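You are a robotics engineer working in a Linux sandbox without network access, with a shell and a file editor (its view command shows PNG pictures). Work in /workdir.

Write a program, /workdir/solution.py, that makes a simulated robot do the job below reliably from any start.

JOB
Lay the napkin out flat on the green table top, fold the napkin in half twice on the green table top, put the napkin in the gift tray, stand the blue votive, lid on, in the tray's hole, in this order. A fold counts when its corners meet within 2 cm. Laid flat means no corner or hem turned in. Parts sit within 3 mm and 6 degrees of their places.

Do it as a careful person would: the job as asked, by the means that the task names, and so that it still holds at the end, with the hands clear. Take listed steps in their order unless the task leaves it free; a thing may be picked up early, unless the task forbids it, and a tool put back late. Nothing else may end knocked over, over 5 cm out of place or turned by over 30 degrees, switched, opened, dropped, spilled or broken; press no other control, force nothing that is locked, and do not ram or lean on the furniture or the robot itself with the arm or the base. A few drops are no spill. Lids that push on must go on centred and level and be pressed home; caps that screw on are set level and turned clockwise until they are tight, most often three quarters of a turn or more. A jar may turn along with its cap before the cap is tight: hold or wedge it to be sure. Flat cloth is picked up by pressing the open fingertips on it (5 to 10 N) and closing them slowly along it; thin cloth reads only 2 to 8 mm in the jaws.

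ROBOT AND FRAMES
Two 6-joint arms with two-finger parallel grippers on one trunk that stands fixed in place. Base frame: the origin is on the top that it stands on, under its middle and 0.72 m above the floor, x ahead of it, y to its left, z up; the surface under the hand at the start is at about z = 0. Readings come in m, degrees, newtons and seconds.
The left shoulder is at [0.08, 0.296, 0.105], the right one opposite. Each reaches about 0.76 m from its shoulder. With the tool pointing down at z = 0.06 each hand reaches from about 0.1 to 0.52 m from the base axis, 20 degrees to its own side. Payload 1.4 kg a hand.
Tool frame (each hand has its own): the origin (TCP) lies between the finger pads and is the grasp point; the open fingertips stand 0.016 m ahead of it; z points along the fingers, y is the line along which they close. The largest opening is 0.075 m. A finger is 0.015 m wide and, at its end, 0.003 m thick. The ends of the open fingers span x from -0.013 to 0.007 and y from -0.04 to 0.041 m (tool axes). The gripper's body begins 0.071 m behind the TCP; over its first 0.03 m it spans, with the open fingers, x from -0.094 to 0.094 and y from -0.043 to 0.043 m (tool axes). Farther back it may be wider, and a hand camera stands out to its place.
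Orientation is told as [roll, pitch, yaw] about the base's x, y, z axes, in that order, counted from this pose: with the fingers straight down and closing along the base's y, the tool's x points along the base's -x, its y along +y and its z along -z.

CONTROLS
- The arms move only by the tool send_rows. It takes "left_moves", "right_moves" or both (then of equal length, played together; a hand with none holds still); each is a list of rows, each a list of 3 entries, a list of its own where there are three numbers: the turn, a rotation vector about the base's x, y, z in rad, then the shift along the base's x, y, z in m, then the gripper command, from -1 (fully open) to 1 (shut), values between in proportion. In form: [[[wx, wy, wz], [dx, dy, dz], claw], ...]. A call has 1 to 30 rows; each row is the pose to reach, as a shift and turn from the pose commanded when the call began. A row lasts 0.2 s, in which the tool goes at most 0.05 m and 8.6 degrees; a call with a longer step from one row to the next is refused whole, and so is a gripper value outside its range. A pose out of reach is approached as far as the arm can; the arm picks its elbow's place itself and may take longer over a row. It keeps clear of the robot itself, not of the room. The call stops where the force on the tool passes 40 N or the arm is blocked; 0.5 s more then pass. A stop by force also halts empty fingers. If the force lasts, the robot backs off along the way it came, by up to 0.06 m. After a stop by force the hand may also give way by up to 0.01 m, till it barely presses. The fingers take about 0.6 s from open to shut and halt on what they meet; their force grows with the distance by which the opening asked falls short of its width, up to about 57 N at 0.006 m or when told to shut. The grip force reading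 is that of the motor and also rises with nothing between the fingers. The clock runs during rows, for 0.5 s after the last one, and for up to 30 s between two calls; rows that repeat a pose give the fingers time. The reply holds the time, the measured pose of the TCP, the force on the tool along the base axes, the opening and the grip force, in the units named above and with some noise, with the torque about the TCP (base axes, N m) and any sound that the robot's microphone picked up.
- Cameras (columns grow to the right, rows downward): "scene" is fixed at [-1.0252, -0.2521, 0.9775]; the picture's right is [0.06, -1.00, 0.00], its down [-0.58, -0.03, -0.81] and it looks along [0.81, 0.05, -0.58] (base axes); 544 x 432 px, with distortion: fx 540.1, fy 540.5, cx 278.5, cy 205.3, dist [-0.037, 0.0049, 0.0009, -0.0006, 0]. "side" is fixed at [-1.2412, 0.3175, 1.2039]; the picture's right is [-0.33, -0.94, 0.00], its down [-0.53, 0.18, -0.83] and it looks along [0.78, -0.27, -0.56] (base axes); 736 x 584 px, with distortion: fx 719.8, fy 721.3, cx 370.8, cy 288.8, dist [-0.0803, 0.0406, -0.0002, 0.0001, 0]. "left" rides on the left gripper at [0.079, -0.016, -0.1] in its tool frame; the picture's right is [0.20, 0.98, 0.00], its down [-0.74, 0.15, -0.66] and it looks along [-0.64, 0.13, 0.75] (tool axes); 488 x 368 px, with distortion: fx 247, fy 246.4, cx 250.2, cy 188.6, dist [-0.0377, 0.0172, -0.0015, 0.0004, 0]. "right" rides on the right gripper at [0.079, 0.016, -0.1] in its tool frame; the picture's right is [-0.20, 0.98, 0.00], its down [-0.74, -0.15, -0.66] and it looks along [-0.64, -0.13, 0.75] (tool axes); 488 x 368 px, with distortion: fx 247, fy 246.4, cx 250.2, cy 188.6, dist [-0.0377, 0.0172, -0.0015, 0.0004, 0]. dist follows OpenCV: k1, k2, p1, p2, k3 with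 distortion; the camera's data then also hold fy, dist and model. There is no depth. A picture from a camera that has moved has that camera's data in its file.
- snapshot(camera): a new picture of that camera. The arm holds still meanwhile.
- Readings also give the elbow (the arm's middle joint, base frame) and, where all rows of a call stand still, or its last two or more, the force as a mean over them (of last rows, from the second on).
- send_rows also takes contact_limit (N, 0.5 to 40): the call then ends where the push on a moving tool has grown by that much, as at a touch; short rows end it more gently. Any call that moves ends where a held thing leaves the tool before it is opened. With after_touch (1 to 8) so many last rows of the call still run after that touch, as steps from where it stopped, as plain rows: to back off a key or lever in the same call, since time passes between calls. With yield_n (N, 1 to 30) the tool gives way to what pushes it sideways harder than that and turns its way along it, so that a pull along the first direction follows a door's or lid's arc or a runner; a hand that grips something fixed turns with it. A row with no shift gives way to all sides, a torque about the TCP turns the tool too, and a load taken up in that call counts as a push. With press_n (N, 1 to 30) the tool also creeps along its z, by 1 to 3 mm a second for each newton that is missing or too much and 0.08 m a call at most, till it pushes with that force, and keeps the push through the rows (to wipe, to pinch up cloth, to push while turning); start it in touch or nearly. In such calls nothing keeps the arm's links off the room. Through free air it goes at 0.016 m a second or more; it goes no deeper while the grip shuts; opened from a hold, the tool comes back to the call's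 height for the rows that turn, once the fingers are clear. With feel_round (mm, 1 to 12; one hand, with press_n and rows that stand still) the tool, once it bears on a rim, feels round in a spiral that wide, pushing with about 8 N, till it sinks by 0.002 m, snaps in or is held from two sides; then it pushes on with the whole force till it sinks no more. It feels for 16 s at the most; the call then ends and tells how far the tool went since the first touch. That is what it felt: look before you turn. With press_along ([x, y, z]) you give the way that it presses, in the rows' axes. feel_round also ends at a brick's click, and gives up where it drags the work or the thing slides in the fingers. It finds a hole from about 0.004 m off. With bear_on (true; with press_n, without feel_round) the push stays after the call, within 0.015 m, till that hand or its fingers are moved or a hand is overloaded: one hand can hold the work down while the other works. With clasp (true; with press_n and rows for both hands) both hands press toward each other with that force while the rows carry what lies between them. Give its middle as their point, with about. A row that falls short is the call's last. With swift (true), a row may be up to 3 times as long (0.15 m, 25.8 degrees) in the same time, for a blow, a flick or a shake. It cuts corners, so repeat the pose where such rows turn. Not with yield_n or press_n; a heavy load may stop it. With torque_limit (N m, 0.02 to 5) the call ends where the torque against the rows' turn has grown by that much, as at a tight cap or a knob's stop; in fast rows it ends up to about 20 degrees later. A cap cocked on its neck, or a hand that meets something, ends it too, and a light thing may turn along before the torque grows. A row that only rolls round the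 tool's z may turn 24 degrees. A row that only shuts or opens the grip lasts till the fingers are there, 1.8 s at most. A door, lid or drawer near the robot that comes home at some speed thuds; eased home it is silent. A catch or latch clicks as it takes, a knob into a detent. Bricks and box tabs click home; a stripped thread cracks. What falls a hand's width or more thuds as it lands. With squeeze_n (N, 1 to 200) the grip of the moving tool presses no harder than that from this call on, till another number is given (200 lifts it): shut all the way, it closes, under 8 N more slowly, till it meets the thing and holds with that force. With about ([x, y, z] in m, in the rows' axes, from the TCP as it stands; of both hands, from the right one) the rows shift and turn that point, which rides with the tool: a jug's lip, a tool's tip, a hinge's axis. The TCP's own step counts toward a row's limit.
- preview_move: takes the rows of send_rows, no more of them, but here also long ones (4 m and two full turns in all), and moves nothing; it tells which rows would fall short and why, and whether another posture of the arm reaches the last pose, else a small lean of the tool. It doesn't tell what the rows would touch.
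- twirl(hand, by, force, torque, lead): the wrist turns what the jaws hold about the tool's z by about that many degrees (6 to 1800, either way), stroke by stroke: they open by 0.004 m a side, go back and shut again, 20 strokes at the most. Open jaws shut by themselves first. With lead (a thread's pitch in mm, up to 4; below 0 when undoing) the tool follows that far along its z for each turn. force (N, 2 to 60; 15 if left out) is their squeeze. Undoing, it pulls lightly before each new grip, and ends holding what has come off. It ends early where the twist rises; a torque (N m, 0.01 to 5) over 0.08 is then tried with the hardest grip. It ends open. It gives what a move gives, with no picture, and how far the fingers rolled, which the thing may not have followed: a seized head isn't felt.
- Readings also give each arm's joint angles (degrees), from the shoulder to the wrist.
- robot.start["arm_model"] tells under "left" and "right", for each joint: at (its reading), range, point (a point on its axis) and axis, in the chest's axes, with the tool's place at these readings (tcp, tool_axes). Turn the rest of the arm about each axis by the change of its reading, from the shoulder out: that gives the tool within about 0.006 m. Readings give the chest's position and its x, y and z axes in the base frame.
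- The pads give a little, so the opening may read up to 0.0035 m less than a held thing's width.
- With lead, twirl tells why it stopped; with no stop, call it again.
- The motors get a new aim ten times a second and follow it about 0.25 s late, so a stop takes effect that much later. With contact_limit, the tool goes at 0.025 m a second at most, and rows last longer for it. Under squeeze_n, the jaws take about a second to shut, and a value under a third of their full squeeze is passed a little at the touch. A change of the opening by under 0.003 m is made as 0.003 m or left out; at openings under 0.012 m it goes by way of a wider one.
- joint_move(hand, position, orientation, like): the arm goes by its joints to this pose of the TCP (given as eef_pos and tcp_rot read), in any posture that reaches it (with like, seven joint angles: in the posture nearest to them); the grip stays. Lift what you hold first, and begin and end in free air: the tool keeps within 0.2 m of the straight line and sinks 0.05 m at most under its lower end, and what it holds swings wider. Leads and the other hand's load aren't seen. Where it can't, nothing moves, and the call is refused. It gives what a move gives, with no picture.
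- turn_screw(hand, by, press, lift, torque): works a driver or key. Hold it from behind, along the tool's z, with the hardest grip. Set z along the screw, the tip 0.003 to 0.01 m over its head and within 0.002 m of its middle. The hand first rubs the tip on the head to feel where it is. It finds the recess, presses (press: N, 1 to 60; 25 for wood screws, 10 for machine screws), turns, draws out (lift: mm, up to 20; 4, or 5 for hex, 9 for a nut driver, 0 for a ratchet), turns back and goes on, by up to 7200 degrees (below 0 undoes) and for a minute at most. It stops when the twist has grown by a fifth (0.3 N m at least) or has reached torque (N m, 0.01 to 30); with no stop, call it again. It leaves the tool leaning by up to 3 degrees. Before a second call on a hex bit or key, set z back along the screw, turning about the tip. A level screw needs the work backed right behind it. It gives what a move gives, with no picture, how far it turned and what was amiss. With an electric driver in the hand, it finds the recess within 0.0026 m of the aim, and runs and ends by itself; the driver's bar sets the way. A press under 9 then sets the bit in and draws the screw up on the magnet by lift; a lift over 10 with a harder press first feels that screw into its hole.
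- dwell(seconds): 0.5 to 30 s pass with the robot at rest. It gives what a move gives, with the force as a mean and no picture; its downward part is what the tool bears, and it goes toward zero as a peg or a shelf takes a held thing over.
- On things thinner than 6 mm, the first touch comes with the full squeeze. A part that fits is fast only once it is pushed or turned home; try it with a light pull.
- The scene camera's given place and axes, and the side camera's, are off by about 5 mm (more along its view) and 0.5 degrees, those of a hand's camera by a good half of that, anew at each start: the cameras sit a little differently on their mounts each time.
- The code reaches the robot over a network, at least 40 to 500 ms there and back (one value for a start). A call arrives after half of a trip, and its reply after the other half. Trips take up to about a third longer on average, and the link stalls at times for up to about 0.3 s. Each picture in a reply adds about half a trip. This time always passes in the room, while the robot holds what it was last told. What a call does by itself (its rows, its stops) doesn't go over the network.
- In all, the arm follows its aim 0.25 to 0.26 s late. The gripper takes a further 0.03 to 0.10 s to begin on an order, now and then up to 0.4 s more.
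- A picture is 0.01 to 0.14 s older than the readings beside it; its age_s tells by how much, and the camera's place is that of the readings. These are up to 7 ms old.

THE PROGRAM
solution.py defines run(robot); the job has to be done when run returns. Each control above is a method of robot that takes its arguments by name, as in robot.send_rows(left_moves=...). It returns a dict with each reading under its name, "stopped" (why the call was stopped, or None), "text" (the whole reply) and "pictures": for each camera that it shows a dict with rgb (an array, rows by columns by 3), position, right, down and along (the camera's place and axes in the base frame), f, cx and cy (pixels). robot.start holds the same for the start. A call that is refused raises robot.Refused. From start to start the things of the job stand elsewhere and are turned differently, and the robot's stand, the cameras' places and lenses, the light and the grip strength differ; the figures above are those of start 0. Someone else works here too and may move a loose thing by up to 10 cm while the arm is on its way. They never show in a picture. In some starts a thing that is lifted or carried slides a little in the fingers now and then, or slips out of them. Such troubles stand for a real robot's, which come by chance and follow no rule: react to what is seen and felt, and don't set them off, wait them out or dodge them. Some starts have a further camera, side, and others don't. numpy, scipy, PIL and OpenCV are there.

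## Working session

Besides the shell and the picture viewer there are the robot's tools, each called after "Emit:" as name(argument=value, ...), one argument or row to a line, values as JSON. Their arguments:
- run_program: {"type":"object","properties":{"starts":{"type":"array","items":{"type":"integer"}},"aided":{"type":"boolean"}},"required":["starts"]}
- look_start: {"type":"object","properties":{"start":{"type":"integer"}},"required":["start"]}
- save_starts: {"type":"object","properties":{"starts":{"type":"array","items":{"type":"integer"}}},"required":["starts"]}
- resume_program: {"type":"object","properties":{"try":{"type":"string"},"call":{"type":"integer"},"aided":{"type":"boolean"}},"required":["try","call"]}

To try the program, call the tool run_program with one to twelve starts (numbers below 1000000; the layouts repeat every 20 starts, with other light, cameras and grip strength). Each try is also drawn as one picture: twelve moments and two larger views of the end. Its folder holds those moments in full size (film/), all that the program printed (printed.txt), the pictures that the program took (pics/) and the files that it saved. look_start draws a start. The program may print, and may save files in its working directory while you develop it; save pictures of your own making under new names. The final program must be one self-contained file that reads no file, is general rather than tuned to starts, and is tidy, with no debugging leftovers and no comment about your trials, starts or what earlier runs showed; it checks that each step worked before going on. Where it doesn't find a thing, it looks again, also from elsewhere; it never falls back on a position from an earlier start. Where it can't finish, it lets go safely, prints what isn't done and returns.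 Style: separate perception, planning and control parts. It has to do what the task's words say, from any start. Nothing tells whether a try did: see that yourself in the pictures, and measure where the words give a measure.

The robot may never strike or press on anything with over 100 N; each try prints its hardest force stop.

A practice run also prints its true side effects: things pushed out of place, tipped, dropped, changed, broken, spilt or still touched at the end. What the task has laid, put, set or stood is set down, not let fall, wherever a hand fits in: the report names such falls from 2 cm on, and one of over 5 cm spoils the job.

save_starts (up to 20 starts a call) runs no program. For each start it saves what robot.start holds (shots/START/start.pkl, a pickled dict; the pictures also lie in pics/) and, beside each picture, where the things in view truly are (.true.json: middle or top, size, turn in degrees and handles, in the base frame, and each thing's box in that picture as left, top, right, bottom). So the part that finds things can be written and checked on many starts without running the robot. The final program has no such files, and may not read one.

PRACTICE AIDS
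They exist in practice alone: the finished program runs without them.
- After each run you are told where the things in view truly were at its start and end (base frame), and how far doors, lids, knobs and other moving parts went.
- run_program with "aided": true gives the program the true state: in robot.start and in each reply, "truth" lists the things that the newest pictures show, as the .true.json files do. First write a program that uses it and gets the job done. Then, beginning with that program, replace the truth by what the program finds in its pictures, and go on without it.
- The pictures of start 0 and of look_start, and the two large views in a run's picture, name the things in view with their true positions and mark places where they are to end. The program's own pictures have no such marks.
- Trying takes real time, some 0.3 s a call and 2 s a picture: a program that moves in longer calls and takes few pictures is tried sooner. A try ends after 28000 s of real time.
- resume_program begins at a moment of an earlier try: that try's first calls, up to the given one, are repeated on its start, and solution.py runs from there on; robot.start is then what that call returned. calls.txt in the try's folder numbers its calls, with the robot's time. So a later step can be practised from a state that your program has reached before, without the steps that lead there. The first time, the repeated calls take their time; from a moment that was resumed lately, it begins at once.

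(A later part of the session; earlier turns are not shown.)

```bash
cd /workdir && cat src/d_camera.py src/e_viewplan.py src/f_colour.py src/g_calib.py src/h_eyes.py
```

```text
class View:
    """A picture with its camera's place, axes (rows: right, down, along) and lens."""

    def __init__(self, picture):
        self.rgb = picture["rgb"]
        self.place = np.array(picture["position"], float)
        u, _, vt = np.linalg.svd(np.array([picture["right"], picture["down"], picture["along"]], float))
        self.axes = u @ vt
        self.lens = np.array([[picture["f"], 0, picture["cx"]],
                              [0, picture.get("fy", picture["f"]), picture["cy"]], [0, 0, 1.0]])
        self.dist = np.array(picture.get("dist", np.zeros(5)), float)
        self.size = np.array(self.rgb.shape[1::-1])
        self.free = np.ones(self.rgb.shape[:2], bool)    # pixels that no part of the robot covers

    def pixels(self, local):
        """Pixels of points given in the camera's axes; far outside the picture for those out of view."""
        depth = np.maximum(local[..., 2], 1e-4)
        x, y = local[..., 0] / depth, local[..., 1] / depth
        r2 = np.minimum(x * x + y * y, 2.5)
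        k1, k2, p1, p2, k3 = self.dist
        grow = 1 + r2 * (k1 + r2 * (k2 + r2 * k3))
        xc, yc = np.clip(x, -2, 2), np.clip(y, -2, 2)
        u = x * grow + 2 * p1 * xc * yc + p2 * (r2 + 2 * xc * xc)
        v = y * grow + p1 * (r2 + 2 * yc * yc) + 2 * p2 * xc * yc
        return np.clip(np.stack([u, v], -1) * self.lens[[0, 1], [0, 1]] + self.lens[:2, 2], -4000, 4000)

    def project(self, points):
        return self.pixels((np.asarray(points, float) - self.place) @ self.axes.T)

    def rays(self, pixels):
        flat = cv2.undistortPoints(np.asarray(pixels, float).reshape(-1, 1, 2), self.lens, self.dist)[:, 0]
        return np.c_[flat, np.ones(len(flat))] @ self.axes

    def on_level(self, pixels, z=0.0):
        rays = self.rays(pixels)
        return self.place + rays * ((z - self.place[2]) / np.minimum(rays[:, 2], -1e-3))[:, None]

    def shows(self, pixels, border=2):
        inside = np.all((pixels >= border) & (pixels <= self.size - 1 - border), axis=-1)
        index = np.clip(np.rint(pixels).astype(int), 0, self.size - 1)
        return inside & self.free[index[..., 1], index[..., 0]]

    def cover_balls(self, centres, radii):
        covered = np.zeros(self.free.shape, np.uint8)
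        ring = np.array([heading(a) for a in np.linspace(0, 2 * np.pi, 12, endpoint=False)])
        for centre, radius in zip(centres, radii):
            local = self.axes @ (centre - self.place)
            if local[2] > 0.03:
                across = unit(np.cross(local, [0.0, 1.0, 0.0]))
                outline = local + 1.1 * radius * ring @ np.array([across, unit(np.cross(local, across))])
                cv2.fillConvexPoly(covered, cv2.convexHull(self.pixels(outline).astype(np.int32)), 1)
        self.free &= covered == 0


class HandCamera:
    """Where a hand's camera sits on the tool, and what the gripper hides from it."""

    def __init__(self, view, tool_position, tool_axes_read):
        self.model = view
        self.place = tool_axes_read.T @ (view.place - tool_position)
        self.axes = view.axes @ tool_axes_read
        self.error = np.zeros(6)       # shift and turn of the mount, from calibration

    def mount(self, error=None):
        error = self.error if error is None else error
        return self.place + error[:3], self.axes @ turn(error[3:]).T

    def tool_pixels(self, points, error=None):
        place, axes = self.mount(error)
        return self.model.pixels((np.asarray(points, float) - place) @ axes.T)

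    def free_pixels(self, opening, margin=7):
        covered = np.zeros(self.model.free.shape, np.uint8)
        parts = [np.array([[x, y, z] for x in (0.008, -0.09) for y in (-0.052, 0.052) for z in (-0.066, -0.09)])]
        for side in (-1, 1):
            finger = np.array([[0.005, 0.0, 0.018], [0.005, 0.002, 0.018], [-0.010, 0.0, 0.016],
                               [0.005, 0.028, -0.052], [0.005, 0.0, -0.066], [0.005, 0.028, -0.066],
                               [-0.05, 0.0, -0.06], [-0.05, 0.03, -0.06]])
            parts.append((finger + [0, opening / 2, 0]) * [1, side, 1])
        for part in parts:
            cv2.fillConvexPoly(covered, cv2.convexHull(self.tool_pixels(part).astype(np.int32)), 1)
        return cv2.dilate(covered, np.ones((2 * margin + 1, 2 * margin + 1), np.uint8)) == 0
def disc_points(centre, radius, z=0.0):
    ring = [np.asarray(centre[:2]) + r * heading(a) for r, n in ((radius, 12), (radius / 2, 6))
            for a in np.linspace(0, 2 * np.pi, n, endpoint=False)]
    return np.array([at_height(p, z) for p in ring + [centre]])


def best_lookout(arm, camera, targets, q_now, neighbour, lowest=0.10, sharp=900.0):
    """Joint angles from which the hand's camera sees most of `targets`, large and from above.
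    `neighbour` holds the other arm's balls, which may also block the sight;
    `sharp` is the resolution in pixels a metre beyond which nothing is gained."""
    chain, view = arm.chain, camera.model
    free = camera.free_pixels(FULL_OPENING, margin=9).astype(np.uint8)
    free[[0, -1]], free[:, [0, -1]] = 0, 0
    room = cv2.distanceTransform(free, cv2.DIST_L2, 3) - cv2.distanceTransform(1 - free, cv2.DIST_L2, 3)
    mount_place, mount_axes = camera.mount()

    def worth(q):
        position, axes = chain.pose(q)
        position = position + arm.base
        place = position + axes @ mount_place
        sight = targets - place[:, None]
        pixels = view.pixels(sight @ axes @ mount_axes.T)
        index = np.clip(np.rint(pixels).astype(int), 0, view.size - 1)
        inside = room[index[..., 1], index[..., 0]] - np.abs(pixels - index).sum(-1)
        distance = np.linalg.norm(sight, axis=2)
        steep = np.clip(-sight[..., 2] / distance, 0, 1)
        quality = np.minimum(view.lens[0, 0] * steep / distance / sharp, 1.0) ** 0.6 * steep
        reach = np.einsum("nbk,ntk->nbt", neighbour - place[:, None], sight / distance[..., None])
        aside = np.sum((neighbour - place[:, None]) ** 2, -1)[..., None] - reach ** 2
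        blocked = np.any((aside < chain.ball_radius[:, None] ** 2) & (reach > 0) & (reach < distance[:, None]), axis=1)
        value = np.mean(quality * ~blocked * np.clip(inside / 14, 0, 1) + 0.001 * np.minimum(inside, 0).clip(-200), 1)
        low = np.minimum((position + axes @ TIP)[:, 2] - 0.04 * np.abs(axes[:, 2, 1]), place[:, 2] - 0.03)
        tight = np.maximum.reduce([0.015 - arm.clearance(q, neighbour), lowest - low,
                                   0.1 * (axes[:, 2, 2] + 0.45), np.zeros(len(q))])
        return value - 20 * tight - 0.02 * np.abs(q - q_now).max(1)

    random = np.random.default_rng(0)
    low, high = arm.limits()
    low, high = low + 0.03, high - 0.03
    middle = arm.guess(targets.mean(0)) + np.radians([0, -10, -15, 0, 0, 0])
    pool = np.clip(middle + random.normal(size=(2500, 6)) * np.radians([30, 25, 25, 20, 25, 70]), low, high)
    for spread in (14, 9, 6, 4, 2.5, 1.5):
        best = pool[np.argsort(-worth(pool))[:16]]
        scatter = random.normal(size=(480, 6)) * np.radians(spread) * [0.7, 0.7, 0.7, 1, 1, 2]
        pool = np.vstack([best, np.clip(np.repeat(best, 30, 0) + scatter, low, high)])
    return pool[np.argmax(worth(pool))]
class Colours:
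    """A picture's colours, told by how they differ from the table's, which takes out the camera's cast."""

    def __init__(self, view, tint=None):
        smooth = cv2.GaussianBlur(view.rgb.astype(np.float32), (0, 0), 0.9)
        log = np.log(smooth + 6.0)
        chroma = np.dstack([log[..., 0] - log[..., 1], log[..., 2] - log[..., 1]])
        self.light, self.brightest = smooth[..., 1], smooth.max(2)
        sample = chroma[view.free & (self.light > 45) & (self.brightest < 245)][::7]
        self.tint = self._table_tint(sample, tint)
        self.red, self.blue = np.moveaxis(chroma - self.tint, 2, 0)
        self.off_table = np.hypot(self.red, 0.6 * self.blue)
        self.table = (cv2.GaussianBlur(self.off_table, (0, 0), 0.8) < 0.085) & (self.light > 25)

    @staticmethod
    def _table_tint(sample, expected):
        """The greenest of the frequent colours, near the expected one where that is given."""
        counts, a, b = np.histogram2d(*sample.T, bins=60, range=[[-0.7, 0.2]] * 2)
        cells = np.dstack(np.meshgrid(a[:-1], b[:-1], indexing="ij")) + 0.0075
        counts = ndimage.gaussian_filter(counts, 1.2)
        peaks = (counts == ndimage.maximum_filter(counts, 5)) & (counts > max(0.06 * counts.max(), 8))
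        if expected is not None:
            peaks &= np.linalg.norm(cells - expected, axis=2) < 0.11
            if not peaks.any():
                return expected
        tint = cells[peaks][np.argmin(cells[peaks] @ [1.0, 0.5])]
        for _ in range(3):
            tint = sample[np.linalg.norm(sample - tint, axis=1) < 0.05].mean(0)
        return tint.astype(np.float32)


def sample_at(image, pixels):
    return ndimage.map_coordinates(image, np.moveaxis(pixels, -1, 0)[::-1], order=1, mode="nearest")


def largest_part(mask):
    labels, count = ndimage.label(mask)
    return labels == 1 + np.argmax(np.bincount(labels.ravel(), minlength=2)[1:]) if count else mask


def half_way(profiles, steps):
    """Where each profile crosses the level half way between its two ends."""
    first, last = profiles[:, :3].mean(1, keepdims=True), profiles[:, -3:].mean(1, keepdims=True)
    share = np.clip(((profiles - first) / (last - first + 1e-9) - 0.5) * 2.5 + 0.5, 0, 1)
    return steps[-1] + (steps[1] - steps[0]) * (0.5 - share.sum(1))


def table_borders(view, colours):
    """Straight pieces of the table's outline, as pairs of rays in the camera's axes and a length
    in pixels. Seen from above, the table lies to the left of each."""
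    mask = cv2.morphologyEx(colours.table.astype(np.uint8), cv2.MORPH_OPEN, np.ones((5, 5), np.uint8))
    usable = ndimage.binary_erosion(view.free, iterations=5)
    steps, found = np.arange(-5, 5.1, 0.5), []
    for contour in cv2.findContours(mask, cv2.RETR_EXTERNAL, cv2.CHAIN_APPROX_NONE)[0]:
        if len(contour) < 120:
            continue
        pixels = contour[:, 0].astype(float)
        flat = (view.rays(pixels) @ view.axes.T)[:, :2] * view.lens[0, 0]
        vertices = cv2.approxPolyDP(flat.astype(np.float32), 3.0, True)[:, 0]
        index = np.sort([np.argmin(np.abs(flat - v).sum(1)) for v in vertices])
        for a, b in zip(index, np.r_[index[1:], index[0] + len(pixels)]):
            piece = pixels[np.arange(a + 4, b - 3) % len(pixels)]
            piece = piece[usable[piece[:, 1].astype(int), piece[:, 0].astype(int)]]
            if len(piece) < 35:
                continue
            along = unit(piece[-1] - piece[0])
            outward = np.array([-along[1], along[0]])
            profiles = sample_at(colours.off_table, piece[:, None] + steps[:, None] * outward)
            points = (view.rays(piece + half_way(profiles, steps)[:, None] * outward) @ view.axes.T)[:, :2]
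            line = cv2.fitLine(points.astype(np.float32) * view.lens[0, 0], cv2.DIST_L1, 0, 0.01, 0.01)[:, 0]
            direction, middle = line[:2] * np.sign(line[:2] @ along), line[2:] / view.lens[0, 0]
            aside = (points - middle) @ [-direction[1], direction[0]] * view.lens[0, 0]
            if np.median(np.abs(aside)) < 0.5:
                ends = middle + np.percentile((points - middle) @ direction, [12, 88])[:, None] * direction
                found.append((np.c_[ends, np.ones(2)], len(piece)))
    return found


def table_extent(view, colours):
    """Lowest and highest x and y of the table top, as far as the picture shows it."""
    xs, ys = np.arange(-0.4, 1.0, 0.005), np.arange(-1.5, 1.5, 0.005)
    pixels = view.project(np.dstack(np.meshgrid(xs, ys, [0.0], indexing="ij")))
    green = (sample_at(colours.table.astype(np.float32), pixels) > 0.5) & view.shows(pixels)
    extent = []
    for values, cover in ((xs, green.sum(1)), (ys, green.sum(0))):
        inside = cover > 0.2 * cover.max()
        inside &= largest_part(ndimage.binary_dilation(inside, iterations=30 if values is ys else 2))
        extent += [values[inside].min(), values[inside].max()]
    return np.array(extent)


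def fingertip_pixel(colours, expected, pointing):
    """The end of a finger that is seen against the table, near where it is expected."""
    along, across = np.meshgrid(np.arange(-22, 14, 0.5), np.arange(-16, 16.1, 0.5), indexing="ij")
    pixels = expected + along[..., None] * pointing + across[..., None] * [-pointing[1], pointing[0]]
    behind = sample_at(colours.table.astype(np.float32), pixels) > 0.5
    if behind[along > 8].mean() < 0.97 or behind[np.abs(across) > 14].mean() < 0.6:
        return None
    light = sample_at(colours.light, pixels)
    level = np.median(light[behind])
    finger_level = np.percentile(light[along < -14], 15)
    if finger_level > 0.75 * level:
        return None
    finger = largest_part(light < (level + finger_level) / 2)
    end = along[finger].max()
    return pixels[finger & (along > end - 2.5)].mean(0) if -12 < end < 10 else None
class Calibration:
    """Finds each arm's joint offsets, the shift of its base and its camera's mount from the table's
    edges and the fingertips in its pictures. The edges' places and each picture's play are found too."""

    ARM_SPREAD = np.r_[np.radians([0.4, 0.5, 0.5, 3.0, 3.0, 3.0]), [0.02] * 3, [0.003] * 3, np.radians([0.35] * 3)]
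    PLAY_SPREAD = np.radians([0.06, 0.06, 0.08, 0.2, 0.2, 0.2])
    HOME, HOME_SPREAD = np.array([0.3, 0.24, 0.115]), np.array([0.003, 0.003, 0.0015])   # where readings are truest
    SEEN_TIP = np.array([0.0055, 0.0015, 0.016])     # the finger's corner that its camera sees, jaws shut
    OUTWARD = np.array([[-1.0, 0, 0], [1.0, 0, 0], [0, -1.0, 0], [0, 1.0, 0]])
    KEPT = 14

    def __init__(self, arms, cameras, extent):
        self.arms, self.cameras = arms, cameras
        self.rough_extent, self.extent = extent.copy(), extent.copy()
        self.sightings = []
        self.tips = {h: {-1: [], 1: []} for h in HANDS}
        self.home = {h: a.reach(self.HOME * [1, np.sign(a.chain.foot[1]), 1], TOOL_DOWN[None])[0][0] for h, a in arms.items()}

    def unknowns(self, hand):
        return np.r_[self.arms[hand].offset, self.arms[hand].base, self.cameras[hand].error]

    def camera_pose(self, hand, q_read, x=None):
        """Place and axes of a hand's camera for the unknowns x; both arguments may be stacks."""
        camera, x = self.cameras[hand], self.unknowns(hand) if x is None else x
        position, axes = self.arms[hand].chain.pose(q_read + x[..., :6])
        place = position + x[..., 6:9] + (axes @ (camera.place + x[..., 9:12])[..., None])[..., 0]
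        return place, camera.axes @ np.swapaxes(axes @ turn(x[..., 12:15]), -1, -2)

    def joints_of(self, hand, q_read, view):
        """The joint readings at the moment of a picture, from the camera's place that comes with it."""
        def errors(q):
            place, axes = self.camera_pose(hand, q, np.zeros(15))
            return np.c_[(place - view.place) / 0.001, turn_vector(view.axes.T @ axes) / 0.0007, (q - q_read) / 0.003]
        error, slope = self._linearise(errors, q_read)
        return q_read - np.linalg.lstsq(slope, error, rcond=None)[0]

    def add_picture(self, hand, q_read, opening, view, colours):
        """Takes in a picture, and gives the view the true poses of its camera and of the fingertips."""
        for side in (-1, 1):
            corner = (self.SEEN_TIP + [0, opening / 2, 0]) * [1, side, 1]
            expected, root = self.cameras[hand].tool_pixels([corner, corner + [-0.003, 0.007 * side, -0.026]], np.zeros(6))
            pixel = fingertip_pixel(colours, expected, unit(expected - root)) if opening > 0.07 else None
            if pixel is not None:
                self.tips[hand][side].append(np.r_[corner, pixel])
        sighting = dict(hand=hand, q=q_read, borders=table_borders(view, colours), play=np.zeros(6))
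        if sighting["borders"]:
            own = [s for s in self.sightings if s["hand"] == hand]
            if len(own) >= self.KEPT:
                weakest = min(own, key=lambda s: s["weight"])
                self.sightings = [s for s in self.sightings if s is not weakest]
            self.sightings.append(sighting)
            self.fit()
        view.place, view.axes = self.camera_pose(hand, q_read + sighting["play"])
        view.tool = Pose(*self.arms[hand].tip(q_read + sighting["play"] + self.arms[hand].offset))

    def _match(self, sighting, gate):
        """The borders of a picture that lie along an edge of the table: rays, edge numbers, weights."""
        hand = sighting["hand"]
        place, axes = self.camera_pose(hand, sighting["q"] + sighting["play"])
        matched = []
        for rays, length in sighting["borders"]:
            sight = rays @ axes
            if np.any(sight[:, 2] > -0.25 * np.linalg.norm(sight, axis=1)):
                continue
            ends = place - sight * (place[2] / sight[:, 2:])
            outward = self.OUTWARD @ unit(np.cross(ends[1] - ends[0], UP))
            edge = int(np.argmax(outward))
            aside = abs(ends[:, edge // 2].mean() - self.extent[edge])
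            if outward[edge] > 0.97 and aside < gate * (0.5 + 1.5 * np.linalg.norm(ends.mean(0) - place)):
                matched += [(ray, edge, min(length / 100, 1.0) ** 0.5 / 0.6) for ray in rays]
        sighting["weight"] = sum(m[2] for m in matched)
        return [np.array(column) for column in zip(*matched)]

    def _edge_errors(self, hand, q, x, rays, edges):
        """Pixels by which the rays miss their edges; rows of x hold an arm's unknowns and the extent."""
        place, axes = self.camera_pose(hand, q, x)
        across = np.abs(self.OUTWARD[edges])
        to_edge = across * x[:, 15 + edges, None] - place[:, None]
        normal = np.cross(to_edge, np.cross(across, UP)) @ np.swapaxes(axes, 1, 2)
        return np.sum(normal * rays, -1) / np.linalg.norm(normal[..., :2], axis=-1) * self.cameras[hand].model.lens[0, 0]

    def _arm_errors(self, hand, x):
        """What is known of one arm alone, in standard deviations."""
        chain, home = self.arms[hand].chain, self.home[hand]
        errors = [x / self.ARM_SPREAD, (chain.pose(home + x[:, :6])[0] + x[:, 6:9] - chain.pose(home)[0]) / self.HOME_SPREAD]
        for seen in filter(None, self.tips[hand].values()):
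            seen = np.median(seen, axis=0)
            errors.append(np.array([self.cameras[hand].tool_pixels(seen[:3], row[9:]) - seen[3:] for row in x]) / 0.8)
        return np.hstack(errors)

    @staticmethod
    def _linearise(function, x):
        values = function(x + np.vstack([np.zeros(len(x)), 1e-5 * np.eye(len(x))]))
        return values[0], (values[1:] - values[0]).T / 1e-5

    def fit(self):
        size = 34 + 6 * len(self.sightings)
        own, edges = {h: np.arange(15) + 15 * i for i, h in enumerate(HANDS)}, np.arange(30, 34)
        for gate, softness in ((0.06, 12.0), (0.06, 6.0), (0.03, 3.0), (0.02, 1.5), (0.02, 1.5)):
            blocks = [(edges, (self.extent - self.rough_extent) / 0.02, np.eye(4) / 0.02)]
            for hand, columns in own.items():
                blocks.append((columns, *self._linearise(lambda x: self._arm_errors(hand, x), self.unknowns(hand))))
            for i, sighting in enumerate(self.sightings):
                hand, play = sighting["hand"], 34 + 6 * i + np.arange(6)
                spread = self.PLAY_SPREAD * np.hypot(1, np.linalg.norm(sighting["play"] / self.PLAY_SPREAD) / 2.5)
                blocks.append((play, sighting["play"] / spread, np.diag(1 / spread)))
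                matched, q = self._match(sighting, gate), sighting["q"] + sighting["play"]
                if matched:
                    error, slope = self._linearise(lambda x: self._edge_errors(hand, q, x, *matched[:2]),
                                                   np.r_[self.unknowns(hand), self.extent])
                    weight = matched[2] / np.hypot(1, error / softness)
                    blocks.append((np.r_[own[hand], edges, play], error * weight, np.c_[slope, slope[:, :6]] * weight[:, None]))
            normal, gradient = np.zeros((size, size)), np.zeros(size)
            for columns, error, slope in blocks:
                normal[np.ix_(columns, columns)] += slope.T @ slope
                gradient[columns] += slope.T @ error
            step = -np.linalg.solve(normal, gradient)
            for hand, columns in own.items():
                arm, camera = self.arms[hand], self.cameras[hand]
                arm.offset, arm.base, camera.error = np.split(self.unknowns(hand) + step[columns], [6, 9])
            self.extent += step[edges]
            for sighting, change in zip(self.sightings, step[34:].reshape(-1, 6)):
                sighting["play"] += change
class Eyes:
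    """Takes pictures and hands them on with true camera poses, colours and the robot masked out."""

    def __init__(self, motion, start):
        self.motion = motion
        self.tints = {}
        self.scene = self._prepare("scene", start["pictures"]["scene"])
        extent = table_extent(self.scene, self.scene.colours)
        self.room = Room(extent[1] - 0.02, [arm.chain.foot for arm in motion.arms.values()])
        self.cameras = {}
        for hand, arm in motion.arms.items():
            arm.room = self.room
            self.cameras[hand] = HandCamera(View(start["pictures"][hand]), *arm.chain.pose(motion.read_joints(hand)))
        self.calibration = Calibration(motion.arms, self.cameras, extent)
        for hand in HANDS:
            self._prepare(hand, start["pictures"][hand])

    def _prepare(self, camera, picture):
        view, motion = View(picture), self.motion
        if camera in HANDS:
            opening = float(motion.reading(camera, "opening"))
            view.free = self.cameras[camera].free_pixels(opening)
        view.colours = Colours(view, self.tints.get(camera, self.tints.get("scene")))
        self.tints[camera] = view.colours.tint
        if camera in HANDS:
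            q = self.calibration.joints_of(camera, motion.read_joints(camera), view)
            self.calibration.add_picture(camera, q, opening, view, view.colours)
            if len(self.calibration.sightings) > 2:
                self.room.table_back = self.calibration.extent[1]
        for hand, arm in motion.arms.items():
            seen = arm.chain.ball_link < (3 if hand == camera else 6)
            view.cover_balls(arm.balls(motion.joints(hand))[seen], arm.chain.ball_radius[seen])
        return view

    def picture(self, camera):
        return self._prepare(camera, self.motion.robot.snapshot(camera=camera)["pictures"][camera])

    def look(self, targets, **wishes):
        """Takes each hand to where it sees its targets well, and returns their views."""
        motion = self.motion
        postures = {h: motion.aimed_joints(h) for h in HANDS}
        for hand, points in targets.items():
            neighbour = motion.arms[OTHER[hand]].balls(postures[OTHER[hand]])
            postures[hand] = best_lookout(motion.arms[hand], self.cameras[hand], points, motion.joints(hand), neighbour, **wishes)
        motion.travel({h: postures[h] for h in targets}, FULL_OPENING)
        return [self.picture(h) for h in targets]

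    def open_table(self, points, eye):
        """Which points lie on the table, and are not hidden from `eye` by the mast or the arms' feet."""
        x, y = points[..., 0], points[..., 1]
        x0, x1, y0, y1 = self.calibration.extent
        free = (x > x0 + 0.005) & (x < x1 - 0.005) & (y > y0 + 0.005) & (y < y1 - 0.005)
        for arm in self.motion.arms.values():
            free &= (np.abs(x - arm.chain.foot[0]) > 0.039) | (np.abs(y - arm.chain.foot[1]) > 0.104)
        for z in (0.0, 0.02, 0.04):
            shadow = eye[:2] * z / (z - eye[2])
            free &= np.hypot(x - shadow[0], y - shadow[1]) > (Room.MAST_FOOT_RADIUS + 0.003) * eye[2] / (eye[2] - z)
        return free
```

```bash
cd /workdir && cat src/i_cloth.py src/j_grip.py src/k_flatplan.py
```

```text
SIDE = 0.312                             # the napkin
STRIPE_PERIOD, STRIPE_WIDTH = 0.039, 0.0097


class TopView:
    """A picture laid onto a level plane, one cell a millimetre; x runs along the columns."""

    CELL = 0.001

    def __init__(self, view, centre, reach, z=0.001):
        self.view, self.z = view, z
        self.origin = np.asarray(centre[:2], float) - reach
        steps = np.arange(0, 2 * reach, self.CELL)
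        self.points = np.dstack(np.meshgrid(steps + self.origin[0], steps + self.origin[1], [z]))
        self.pixels = view.project(self.points).astype(np.float32)
        self.seen = view.shows(self.pixels)
        self.red, self.blue, self.light = (self.layer(x) for x in (view.colours.red, view.colours.blue, view.colours.light))

    def layer(self, image):
        return cv2.remap(image, self.pixels, None, cv2.INTER_LINEAR)

    def at(self, layer, xy):
        return sample_at(layer.astype(np.float32, copy=False), (np.asarray(xy) - self.origin) / self.CELL)

    def outline(self, mask):
        """The mask's outer contours, anticlockwise, with points a millimetre apart."""
        loops = []
        for contour in cv2.findContours(mask.astype(np.uint8), cv2.RETR_EXTERNAL, cv2.CHAIN_APPROX_NONE)[0]:
            if len(contour) > 40:
                points = ndimage.gaussian_filter1d(contour[::-1, 0] * self.CELL + self.origin, 1.2, axis=0, mode="wrap")
                arc = np.r_[0, np.cumsum(np.linalg.norm(np.diff(points, axis=0), axis=1))]
                even = np.arange(0, arc[-1], self.CELL)
                loops.append(np.c_[np.interp(even, arc, points[:, 0]), np.interp(even, arc, points[:, 1])])
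        return loops


class Corner:
    """A pointed place of the cloth's outline. `sides` are the directions of its two edges, the
    cloth lying to the left of the first; `score` tells how much it looks like a corner of the napkin."""

    def __init__(self, point, sides, score, hem, hemmed_side, eye):
        self.point, self.sides, self.score = point, sides, score
        self.hem, self.hemmed_side = hem, hemmed_side     # white hem or not; the side that the stripes run along
        self.eye = eye

    @property
    def inward(self):
        return unit(self.sides.sum(0))


class ClothView(TopView):
    """The napkin in one picture."""

    def __init__(self, view, centre, reach, open_table, z=0.001):
        super().__init__(view, centre, reach, z)
        self.seen &= open_table(self.points, view.place)
        self._mend_clipping()
        orange = (self.red > 0.5) & (self.blue > -0.45 * self.red) & self.seen
        orange = cv2.morphologyEx(orange.astype(np.uint8), cv2.MORPH_OPEN, np.ones((3, 3), np.uint8))
        near = cv2.distanceTransform(1 - orange, cv2.DIST_L2, 3) < 0.016 / self.CELL
        self.cloth = ndimage.binary_opening((self.red > 0.135) & near & self.seen, iterations=2)
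        self.table = self.seen & (self.red < 0.135)
        self.area = self.cloth.sum() * self.CELL ** 2

    def _mend_clipping(self):
        """Where the picture clips, white stripes lose their hue, and glare on the table looks like them."""
        level = self.layer(self.view.colours.brightest)
        disc = cv2.getStructuringElement(cv2.MORPH_ELLIPSE, (17, 17))
        glare = cv2.morphologyEx(((level > 226) & (self.red < 0.3)).astype(np.uint8), cv2.MORPH_OPEN, disc)
        glare = ndimage.binary_dilation(glare, iterations=6) & (self.red < 0.3)
        self.red = np.where(glare, 0.0, np.maximum(self.red, 0.25 * np.clip((level - 226) / 20, 0, 1))).astype(np.float32)

    def edge_line(self, points):
        """A point and the direction of the line through a piece of outline, and how far the piece strays from it."""
        along = unit(points[-1] - points[0])
        outward, steps = np.array([along[1], -along[0]]), np.arange(-0.005, 0.0041, 0.0005)
        points = points + half_way(self.at(self.red, points[:, None] + steps[:, None] * outward), steps)[:, None] * outward
        middle = points.mean(0)
        direction = np.linalg.svd(points - middle, full_matrices=False)[2][0]
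        direction *= np.sign(direction @ along)
        return middle, direction, float(np.std((points - middle) @ [-direction[1], direction[0]]))

    def corners(self):
        found = []
        for loop in self.outline(self.cloth):
            ahead, behind = np.roll(loop, -11, 0) - loop, np.roll(loop, 11, 0) - loop
            angle = (np.arctan2(behind[:, 1], behind[:, 0]) - np.arctan2(ahead[:, 1], ahead[:, 0])) % (2 * np.pi)
            for i in np.nonzero((angle == ndimage.minimum_filter1d(angle, 21, mode="wrap")) & (angle < np.radians(135)))[0]:
                around = np.roll(loop, 30 - i, 0)[:61]
                outside = loop[i] + 0.006 * np.array([heading(a) for a in np.linspace(0, 6.28, 12)])
                if len(around) == 61 and self.at(self.seen, outside).min() > 0.5:
                    found.append(self._judge(around))
        return sorted(found, key=lambda c: -c.score)

    def _judge(self, around):
        """The corner at the middle of 61 points of outline."""
        (a, first, stray_a), (b, second, stray_b) = self.edge_line(around[35:50]), self.edge_line(around[11:26])
        sides, apex = np.array([first, -second]), around[30]
        angle = (bearing(sides[1]) - bearing(sides[0])) % (2 * np.pi)
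        point = apex
        if np.radians(50) < angle < np.radians(140):
            point = a + first * np.linalg.solve(np.c_[first, second], b - a)[0]
        blunt = max((apex - point) @ unit(sides.sum(0)) - 0.003, 0.0)
        if blunt > 0.003:
            point = apex
        steps = np.arange(0.003, 0.046, 0.0015)
        u, v = np.meshgrid(steps, steps, indexing="ij")
        patch = point + u[..., None] * sides[0] + v[..., None] * sides[1]
        red = self.at(self.red, patch)
        whiteness = np.clip((np.percentile(red, 75) * 0.93 - red) / 0.36, 0, 1)
        weight = np.exp(-(u * u + v * v) / (2 * 0.02 ** 2)) * self.at(self.seen, patch)
        missing = np.average(red < 0.135, weights=weight + 1e-9)
        fits = []
        for hemmed_side, depth in enumerate((v, u)):
            for hem in (True, False):
                phase = wrap((depth if hem else -depth) - STRIPE_WIDTH / 2, STRIPE_PERIOD)
                phase = np.where(hem | (depth > STRIPE_WIDTH), phase, 1.0)
                white = np.clip((STRIPE_WIDTH / 2 - np.abs(phase)) / 0.004 + 0.5, 0, 1)
                fits.append((np.average(np.abs(white - whiteness), weights=weight + 1e-9), hem, hemmed_side))
        misfit, hem, hemmed_side = min(fits)
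        faults = np.array([(angle - np.pi / 2) / np.radians(14), blunt / 0.002, max(stray_a, stray_b) / 0.0009,
                           misfit / 0.2, missing / 0.2])
        corner = Corner(point, sides, float(1 / (1 + 0.25 * faults @ faults) ** 2), hem, hemmed_side, self.view.place)
        corner.faults = faults
        return corner


class ClothMap:
    """The napkin as several pictures show it together."""

    def __init__(self, centre, reach, open_table):
        self.centre, self.reach, self.open_table = centre, reach, open_table
        self.views = []

    def add(self, view):
        latest = ClothView(view, self.centre, self.reach, self.open_table)
        self.views.append(latest)
        self.table = np.any([v.table for v in self.views], axis=0)
        self.cloth = np.any([v.cloth for v in self.views], axis=0) & ~self.table
        if self.cloth.any():
            self.cloth &= largest_part(ndimage.binary_dilation(self.cloth, iterations=25))
        self.points = latest.points[self.cloth]
        self.area = self.cloth.sum() * latest.CELL ** 2

    def unseen_rim(self):
        """Points next to the cloth that no picture has shown yet."""
        grid = self.views[0]
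        rim = ndimage.binary_dilation(self.cloth, iterations=10) & ~np.any([v.seen for v in self.views], axis=0)
        points = grid.points[rim]
        return points[self.open_table(points, np.array([0.2, 0.0, 1.0]))]

    def corners(self):
        """All pictures' corners, best first, each only once."""
        kept = []
        for corner in sorted((c for v in self.views for c in v.corners()), key=lambda c: -c.score):
            if all(np.linalg.norm(corner.point - k.point) > 0.014 for k in kept):
                kept.append(corner)
        return kept

    def edge_from(self, corner, side):
        """The outline from a corner on, along one of its sides, for as long as it leads away from it."""
        loops = self.views[0].outline(self.cloth)
        if not loops:
            return np.zeros((0, 2))
        loop = min(loops, key=lambda points: np.linalg.norm(points - corner.point, axis=1).min())[::1 - 2 * side]
        points = np.roll(loop, -np.argmin(np.linalg.norm(loop - corner.point, axis=1)), 0)[:340]
        distance = np.linalg.norm(points - corner.point, axis=1)
        astray = np.nonzero((np.maximum.accumulate(distance) > distance + 0.006)
                            | (distance < 0.8 * np.arange(len(points)) * TopView.CELL - 0.012))[0]
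        return points[:astray[0]] if len(astray) else points

    def rectangle(self):
        """The smallest rectangle round the cloth: its corners, anticlockwise, and the share that the cloth fills."""
        box = cv2.boxPoints(cv2.minAreaRect(self.points[:, :2].astype(np.float32) * 1000)).astype(float) / 1000
        box = box[np.argsort([bearing(p - box.mean(0)) for p in box])]
        return box, self.area / np.prod(np.linalg.norm(box[1:3] - box[:2], axis=1) + TopView.CELL)
YAWS = np.radians(np.arange(0, 360, 15))


def turned(vectors, angle):
    return vectors @ turn(UP * angle)[:2, :2].T


class Hold:
    """A place to pinch the cloth: the point where two edges meet, and the edges' inward normals.
    `line` is the direction in which the cloth will be pulled taut from there."""

    OPENING = 0.036

    def __init__(self, point, inward, line, margin=0.010, corner=None):
        self.point, self.inward, self.line, self.margin, self.corner = np.array(point[:2]), inward, line, margin, corner
        self.normals = np.array([heading(inward - np.pi / 4), heading(inward + np.pi / 4)])

    @classmethod
    def at_corner(cls, corner, line):
        return cls(corner.point, bearing(corner.inward), line, corner=corner)

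    def moved(self, point, angle):
        return Hold(point, self.inward + angle, self.line + angle, self.margin)

    def gather(self, yaw):
        """How the hand moves while it shuts, so that neither finger pulls at the rest of the cloth."""
        closing = np.stack([-np.sin(yaw), np.cos(yaw)], -1)
        return self.OPENING / 2 * np.abs(closing @ self.normals.T) @ self.normals

    def open_place(self, yaw):
        return self.point + self.margin * self.normals.sum(0) + self.gather(yaw)

    def shut_place(self, yaw):
        return self.open_place(yaw) + self.gather(yaw)


class Grips:
    """The postures in which a hand has both fingertips on the table at a hold, cheapest first."""

    LEANS = np.radians([0, 8, -8, 16, -16, 24, -24, 31, -31, 38, -38, 45, -45])

    def __init__(self, arm, hold, yaws, neighbour=None):
        index, leans = (x.ravel() for x in np.meshgrid(np.arange(len(yaws)), self.LEANS))
        axes = turn(yaws[index, None] * UP) @ TOOL_DOWN @ turn(leans[:, None] * [0.0, 1.0, 0.0])
        q, reached = arm.reach(np.c_[hold.open_place(yaws[index]), np.full(len(index), 0.004)], axes)
        clearance = arm.clearance(q, neighbour)
        costs = (leans / np.radians(35)) ** 2 + 0.3 * (q[:, 5] / np.radians(100)) ** 4 + 20 * np.maximum(0.01 - clearance, 0)
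        order = [i for i in np.argsort(costs) if reached[i] and clearance[i] > 0]
        self.q, self.axes, self.index, self.costs = q[order], axes[order], index[order], costs[order]

    def by_yaw(self, count):
        """For each yaw, the least cost and the grip that has it."""
        costs, choice = np.full(count, np.inf), np.zeros(count, int)
        costs[self.index[::-1]], choice[self.index[::-1]] = self.costs[::-1], np.arange(len(self.q))[::-1]
        return costs, choice


def paired_grips(arms, grips, count):
    """For each two yaws (left, right): the least cost of grips that leave room between the arms, and these grips."""
    left, right = grips["left"], grips["right"]
    costs, choice = np.full((count, count), np.inf), np.zeros((count, count, 2), int)
    if len(left.q) and len(right.q):
        radii, a, b = arms["left"].chain.ball_radius, arms["left"].balls(left.q), arms["right"].balls(right.q)
        apart = cdist(a.reshape(-1, 3), b.reshape(-1, 3)).reshape(len(a), len(radii), len(b), len(radii))
        room = (apart - radii[:, None, None] - radii).min((1, 3)) - Arm.NEIGHBOUR_MARGIN
        total = np.where(room > 0.004, left.costs[:, None] + right.costs + 15 * np.maximum(0.025 - room, 0), np.inf)
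        i, j = np.unravel_index(np.argsort(-total, axis=None), total.shape)
        costs[left.index[i], right.index[j]], choice[left.index[i], right.index[j]] = total[i, j], np.c_[i, j]
    return costs, choice


class Carry:
    """Grips that take the cloth at `holds` and lay it down at `goals`, each hand turning with it.
    `cost` is infinite if there are none."""

    TWIST_COST = 0.25        # for a hand that turns one step more or less than the cloth

    def __init__(self, arms, holds, goals):
        self.holds, self.goals, count = holds, goals, len(YAWS)
        turns = {h: goals[h].inward - holds[h].inward for h in holds}
        take = {h: Grips(arms[h], holds[h], YAWS) for h in holds}
        lay = {h: Grips(arms[h], goals[h], YAWS + turns[h]) for h in holds}
        if len(holds) == 2:
            (take_costs, take_choice), (lay_costs, lay_choice) = (paired_grips(arms, g, count) for g in (take, lay))
            hands = HANDS
        else:
            hands = tuple(holds)
            (take_costs, take_choice), (lay_costs, lay_choice) = (g[hands[0]].by_yaw(count) for g in (take, lay))
        for axis, hand in enumerate(hands):
            start, end = arms[hand].facing(holds[hand].point), arms[hand].facing(goals[hand].point)
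            wound_up = np.abs(wrap(YAWS - start) + turns[hand] + start - end) > np.radians(170)
            np.moveaxis(take_costs, axis, 0)[wound_up] = np.inf
        twists = list(itertools.product((0, -1, 1, -2, 2), repeat=len(hands)))
        totals = np.array([take_costs + np.roll(lay_costs, np.negative(t), range(len(hands))) + self.TWIST_COST * np.dot(t, t)
                           for t in twists])
        twist, *first = np.unravel_index(np.argmin(totals), totals.shape)
        self.cost = float(totals.min())
        if np.isfinite(self.cost):
            last = (np.array(first) + twists[twist]) % count
            self.take = {h: take[h].q[i] for h, i in zip(hands, np.atleast_1d(take_choice[tuple(first)]))}
            self.lay = {h: lay[h].axes[i] for h, i in zip(hands, np.atleast_1d(lay_choice[tuple(last)]))}
NEAR_EDGE, FAR_EDGE = 0.064, 0.366       # the flat napkin's edges, between the mast and the sill


class Spread:
    """Two holds on one edge, the cloth lying to the left of the way from the first to the second. They are
    surely `width` apart on the cloth, and at most `widest`. `promise` tells how much spreading them will do."""

    def __init__(self, first, second, width, widest, promise):
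        self.first, self.second, self.width, self.widest, self.promise = first, second, width, widest, promise
        self.carry = self.edge = None

    def plan(self, arms):
        """Chooses the hands, and with them whether the held edge is laid down near or far."""
        line = bearing(self.second.point - self.first.point)
        for hands, edge, laid_line in ((HANDS, NEAR_EDGE, -np.pi / 2), (HANDS[::-1], FAR_EDGE, np.pi / 2)):
            swing = wrap(laid_line - line)
            if abs(swing) < np.radians(115):
                holds = dict(zip(hands, (self.first, self.second)))
                goals = {h: hold.moved([edge, SIGN[h] * self.widest / 2], swing + wrap(line + back - hold.line))
                         for (h, hold), back in zip(holds.items(), (0.0, np.pi))}
                carry = Carry(arms, holds, goals)
                if np.isfinite(carry.cost) and (self.carry is None or carry.cost < self.carry.cost):
                    self.carry, self.edge = carry, edge
        return self.promise / (1 + 0.03 * self.carry.cost) if self.carry else 0.0


def corner_pair_spreads(napkin, corners):
    """Spreads by two corners that may be neighbours."""
    for a, b in itertools.permutations(corners, 2):
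        apart = np.linalg.norm(b.point - a.point)
        if not 0.1 < apart < SIDE + 0.015:
            continue
        edge = napkin.edge_from(a, 0)
        off = np.linalg.norm(edge - b.point, axis=1)
        traced = np.argmin(off) * TopView.CELL if len(edge) and off.min() < 0.01 else None
        stripes_agree = (a.hemmed_side, b.hemmed_side) == ((0, 1) if a.hem == b.hem else (1, 0))
        line = bearing(b.point - a.point)
        lines = bearing(a.sides[0]), bearing(b.sides[1])
        askew = max(abs(wrap(lines[0] - line)), abs(wrap(lines[1] - line - np.pi)))
        if askew > np.radians(100) or not (stripes_agree or traced):
            continue
        whole = traced is not None and traced > SIDE - 0.02
        promise = (a.score * b.score) ** 0.3 * (1.5 if whole else 0.9) * (1.0 if stripes_agree else 0.55)
        width = SIDE if whole and stripes_agree else min(apart, SIDE)
        yield Spread(Hold.at_corner(a, lines[0]), Hold.at_corner(b, lines[1]), width, SIDE, promise / (1 + 0.15 * askew))


def edge_spreads(napkin, corners):
    """Spreads by a corner and a place farther along one of its edges: they bare the edge on its other side."""
    for corner, side in itertools.product(corners, (0, 1)):
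        edge = napkin.edge_from(corner, side)
        distance = np.linalg.norm(edge - corner.point, axis=1)
        for width in (0.15, 0.185, 0.22, 0.26):
            i = np.argmax(distance > width) if len(edge) else 0
            if not 20 < i < len(edge) - 5:
                break
            line, tangent = bearing(edge[i] - corner.point), bearing(edge[i + 5] - edge[i - 20])
            sense = 1 - 2 * side
            bend = sense * wrap(line - bearing(corner.sides[side]))
            if np.radians(-15) < bend < np.radians(36):
                holds = Hold.at_corner(corner, line), Hold(edge[i], tangent + sense * 0.75 * np.pi, line + np.pi, 0.014)
                promise = corner.score ** 0.6 * (0.55 + width) * (1 - (bend / np.radians(48)) ** 2)
                yield Spread(*holds[::sense], width, width, promise)


def best_spread(napkin, arms, least_promise):
    corners = [c for c in napkin.corners() if c.score > 0.2][:6]
    spreads = sorted([*corner_pair_spreads(napkin, corners), *edge_spreads(napkin, corners)], key=lambda s: -s.promise)
    best, best_worth = None, least_promise
    for spread in spreads[:10]:
        if spread.promise > best_worth:
            worth = spread.plan(arms)
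            if worth > best_worth:
                best, best_worth = spread, worth
    return best


def best_streak(napkin, arms, tried):
    """The hand, hold and posture for picking the cloth up by one pointed place, not one that was `tried`."""
    options = []
    for corner in napkin.corners()[:6]:
        hold = Hold.at_corner(corner, bearing(corner.inward))
        stale = sum(np.linalg.norm(corner.point - point) < 0.02 for point in tried)
        for hand, arm in arms.items():
            grips = Grips(arm, hold, YAWS)
            if len(grips.q):
                options.append((0.05 * grips.costs[0] + stale - corner.score, hand, hold, grips.q[0]))
    return min(options, key=lambda option: option[0])[1:] if options else None
```

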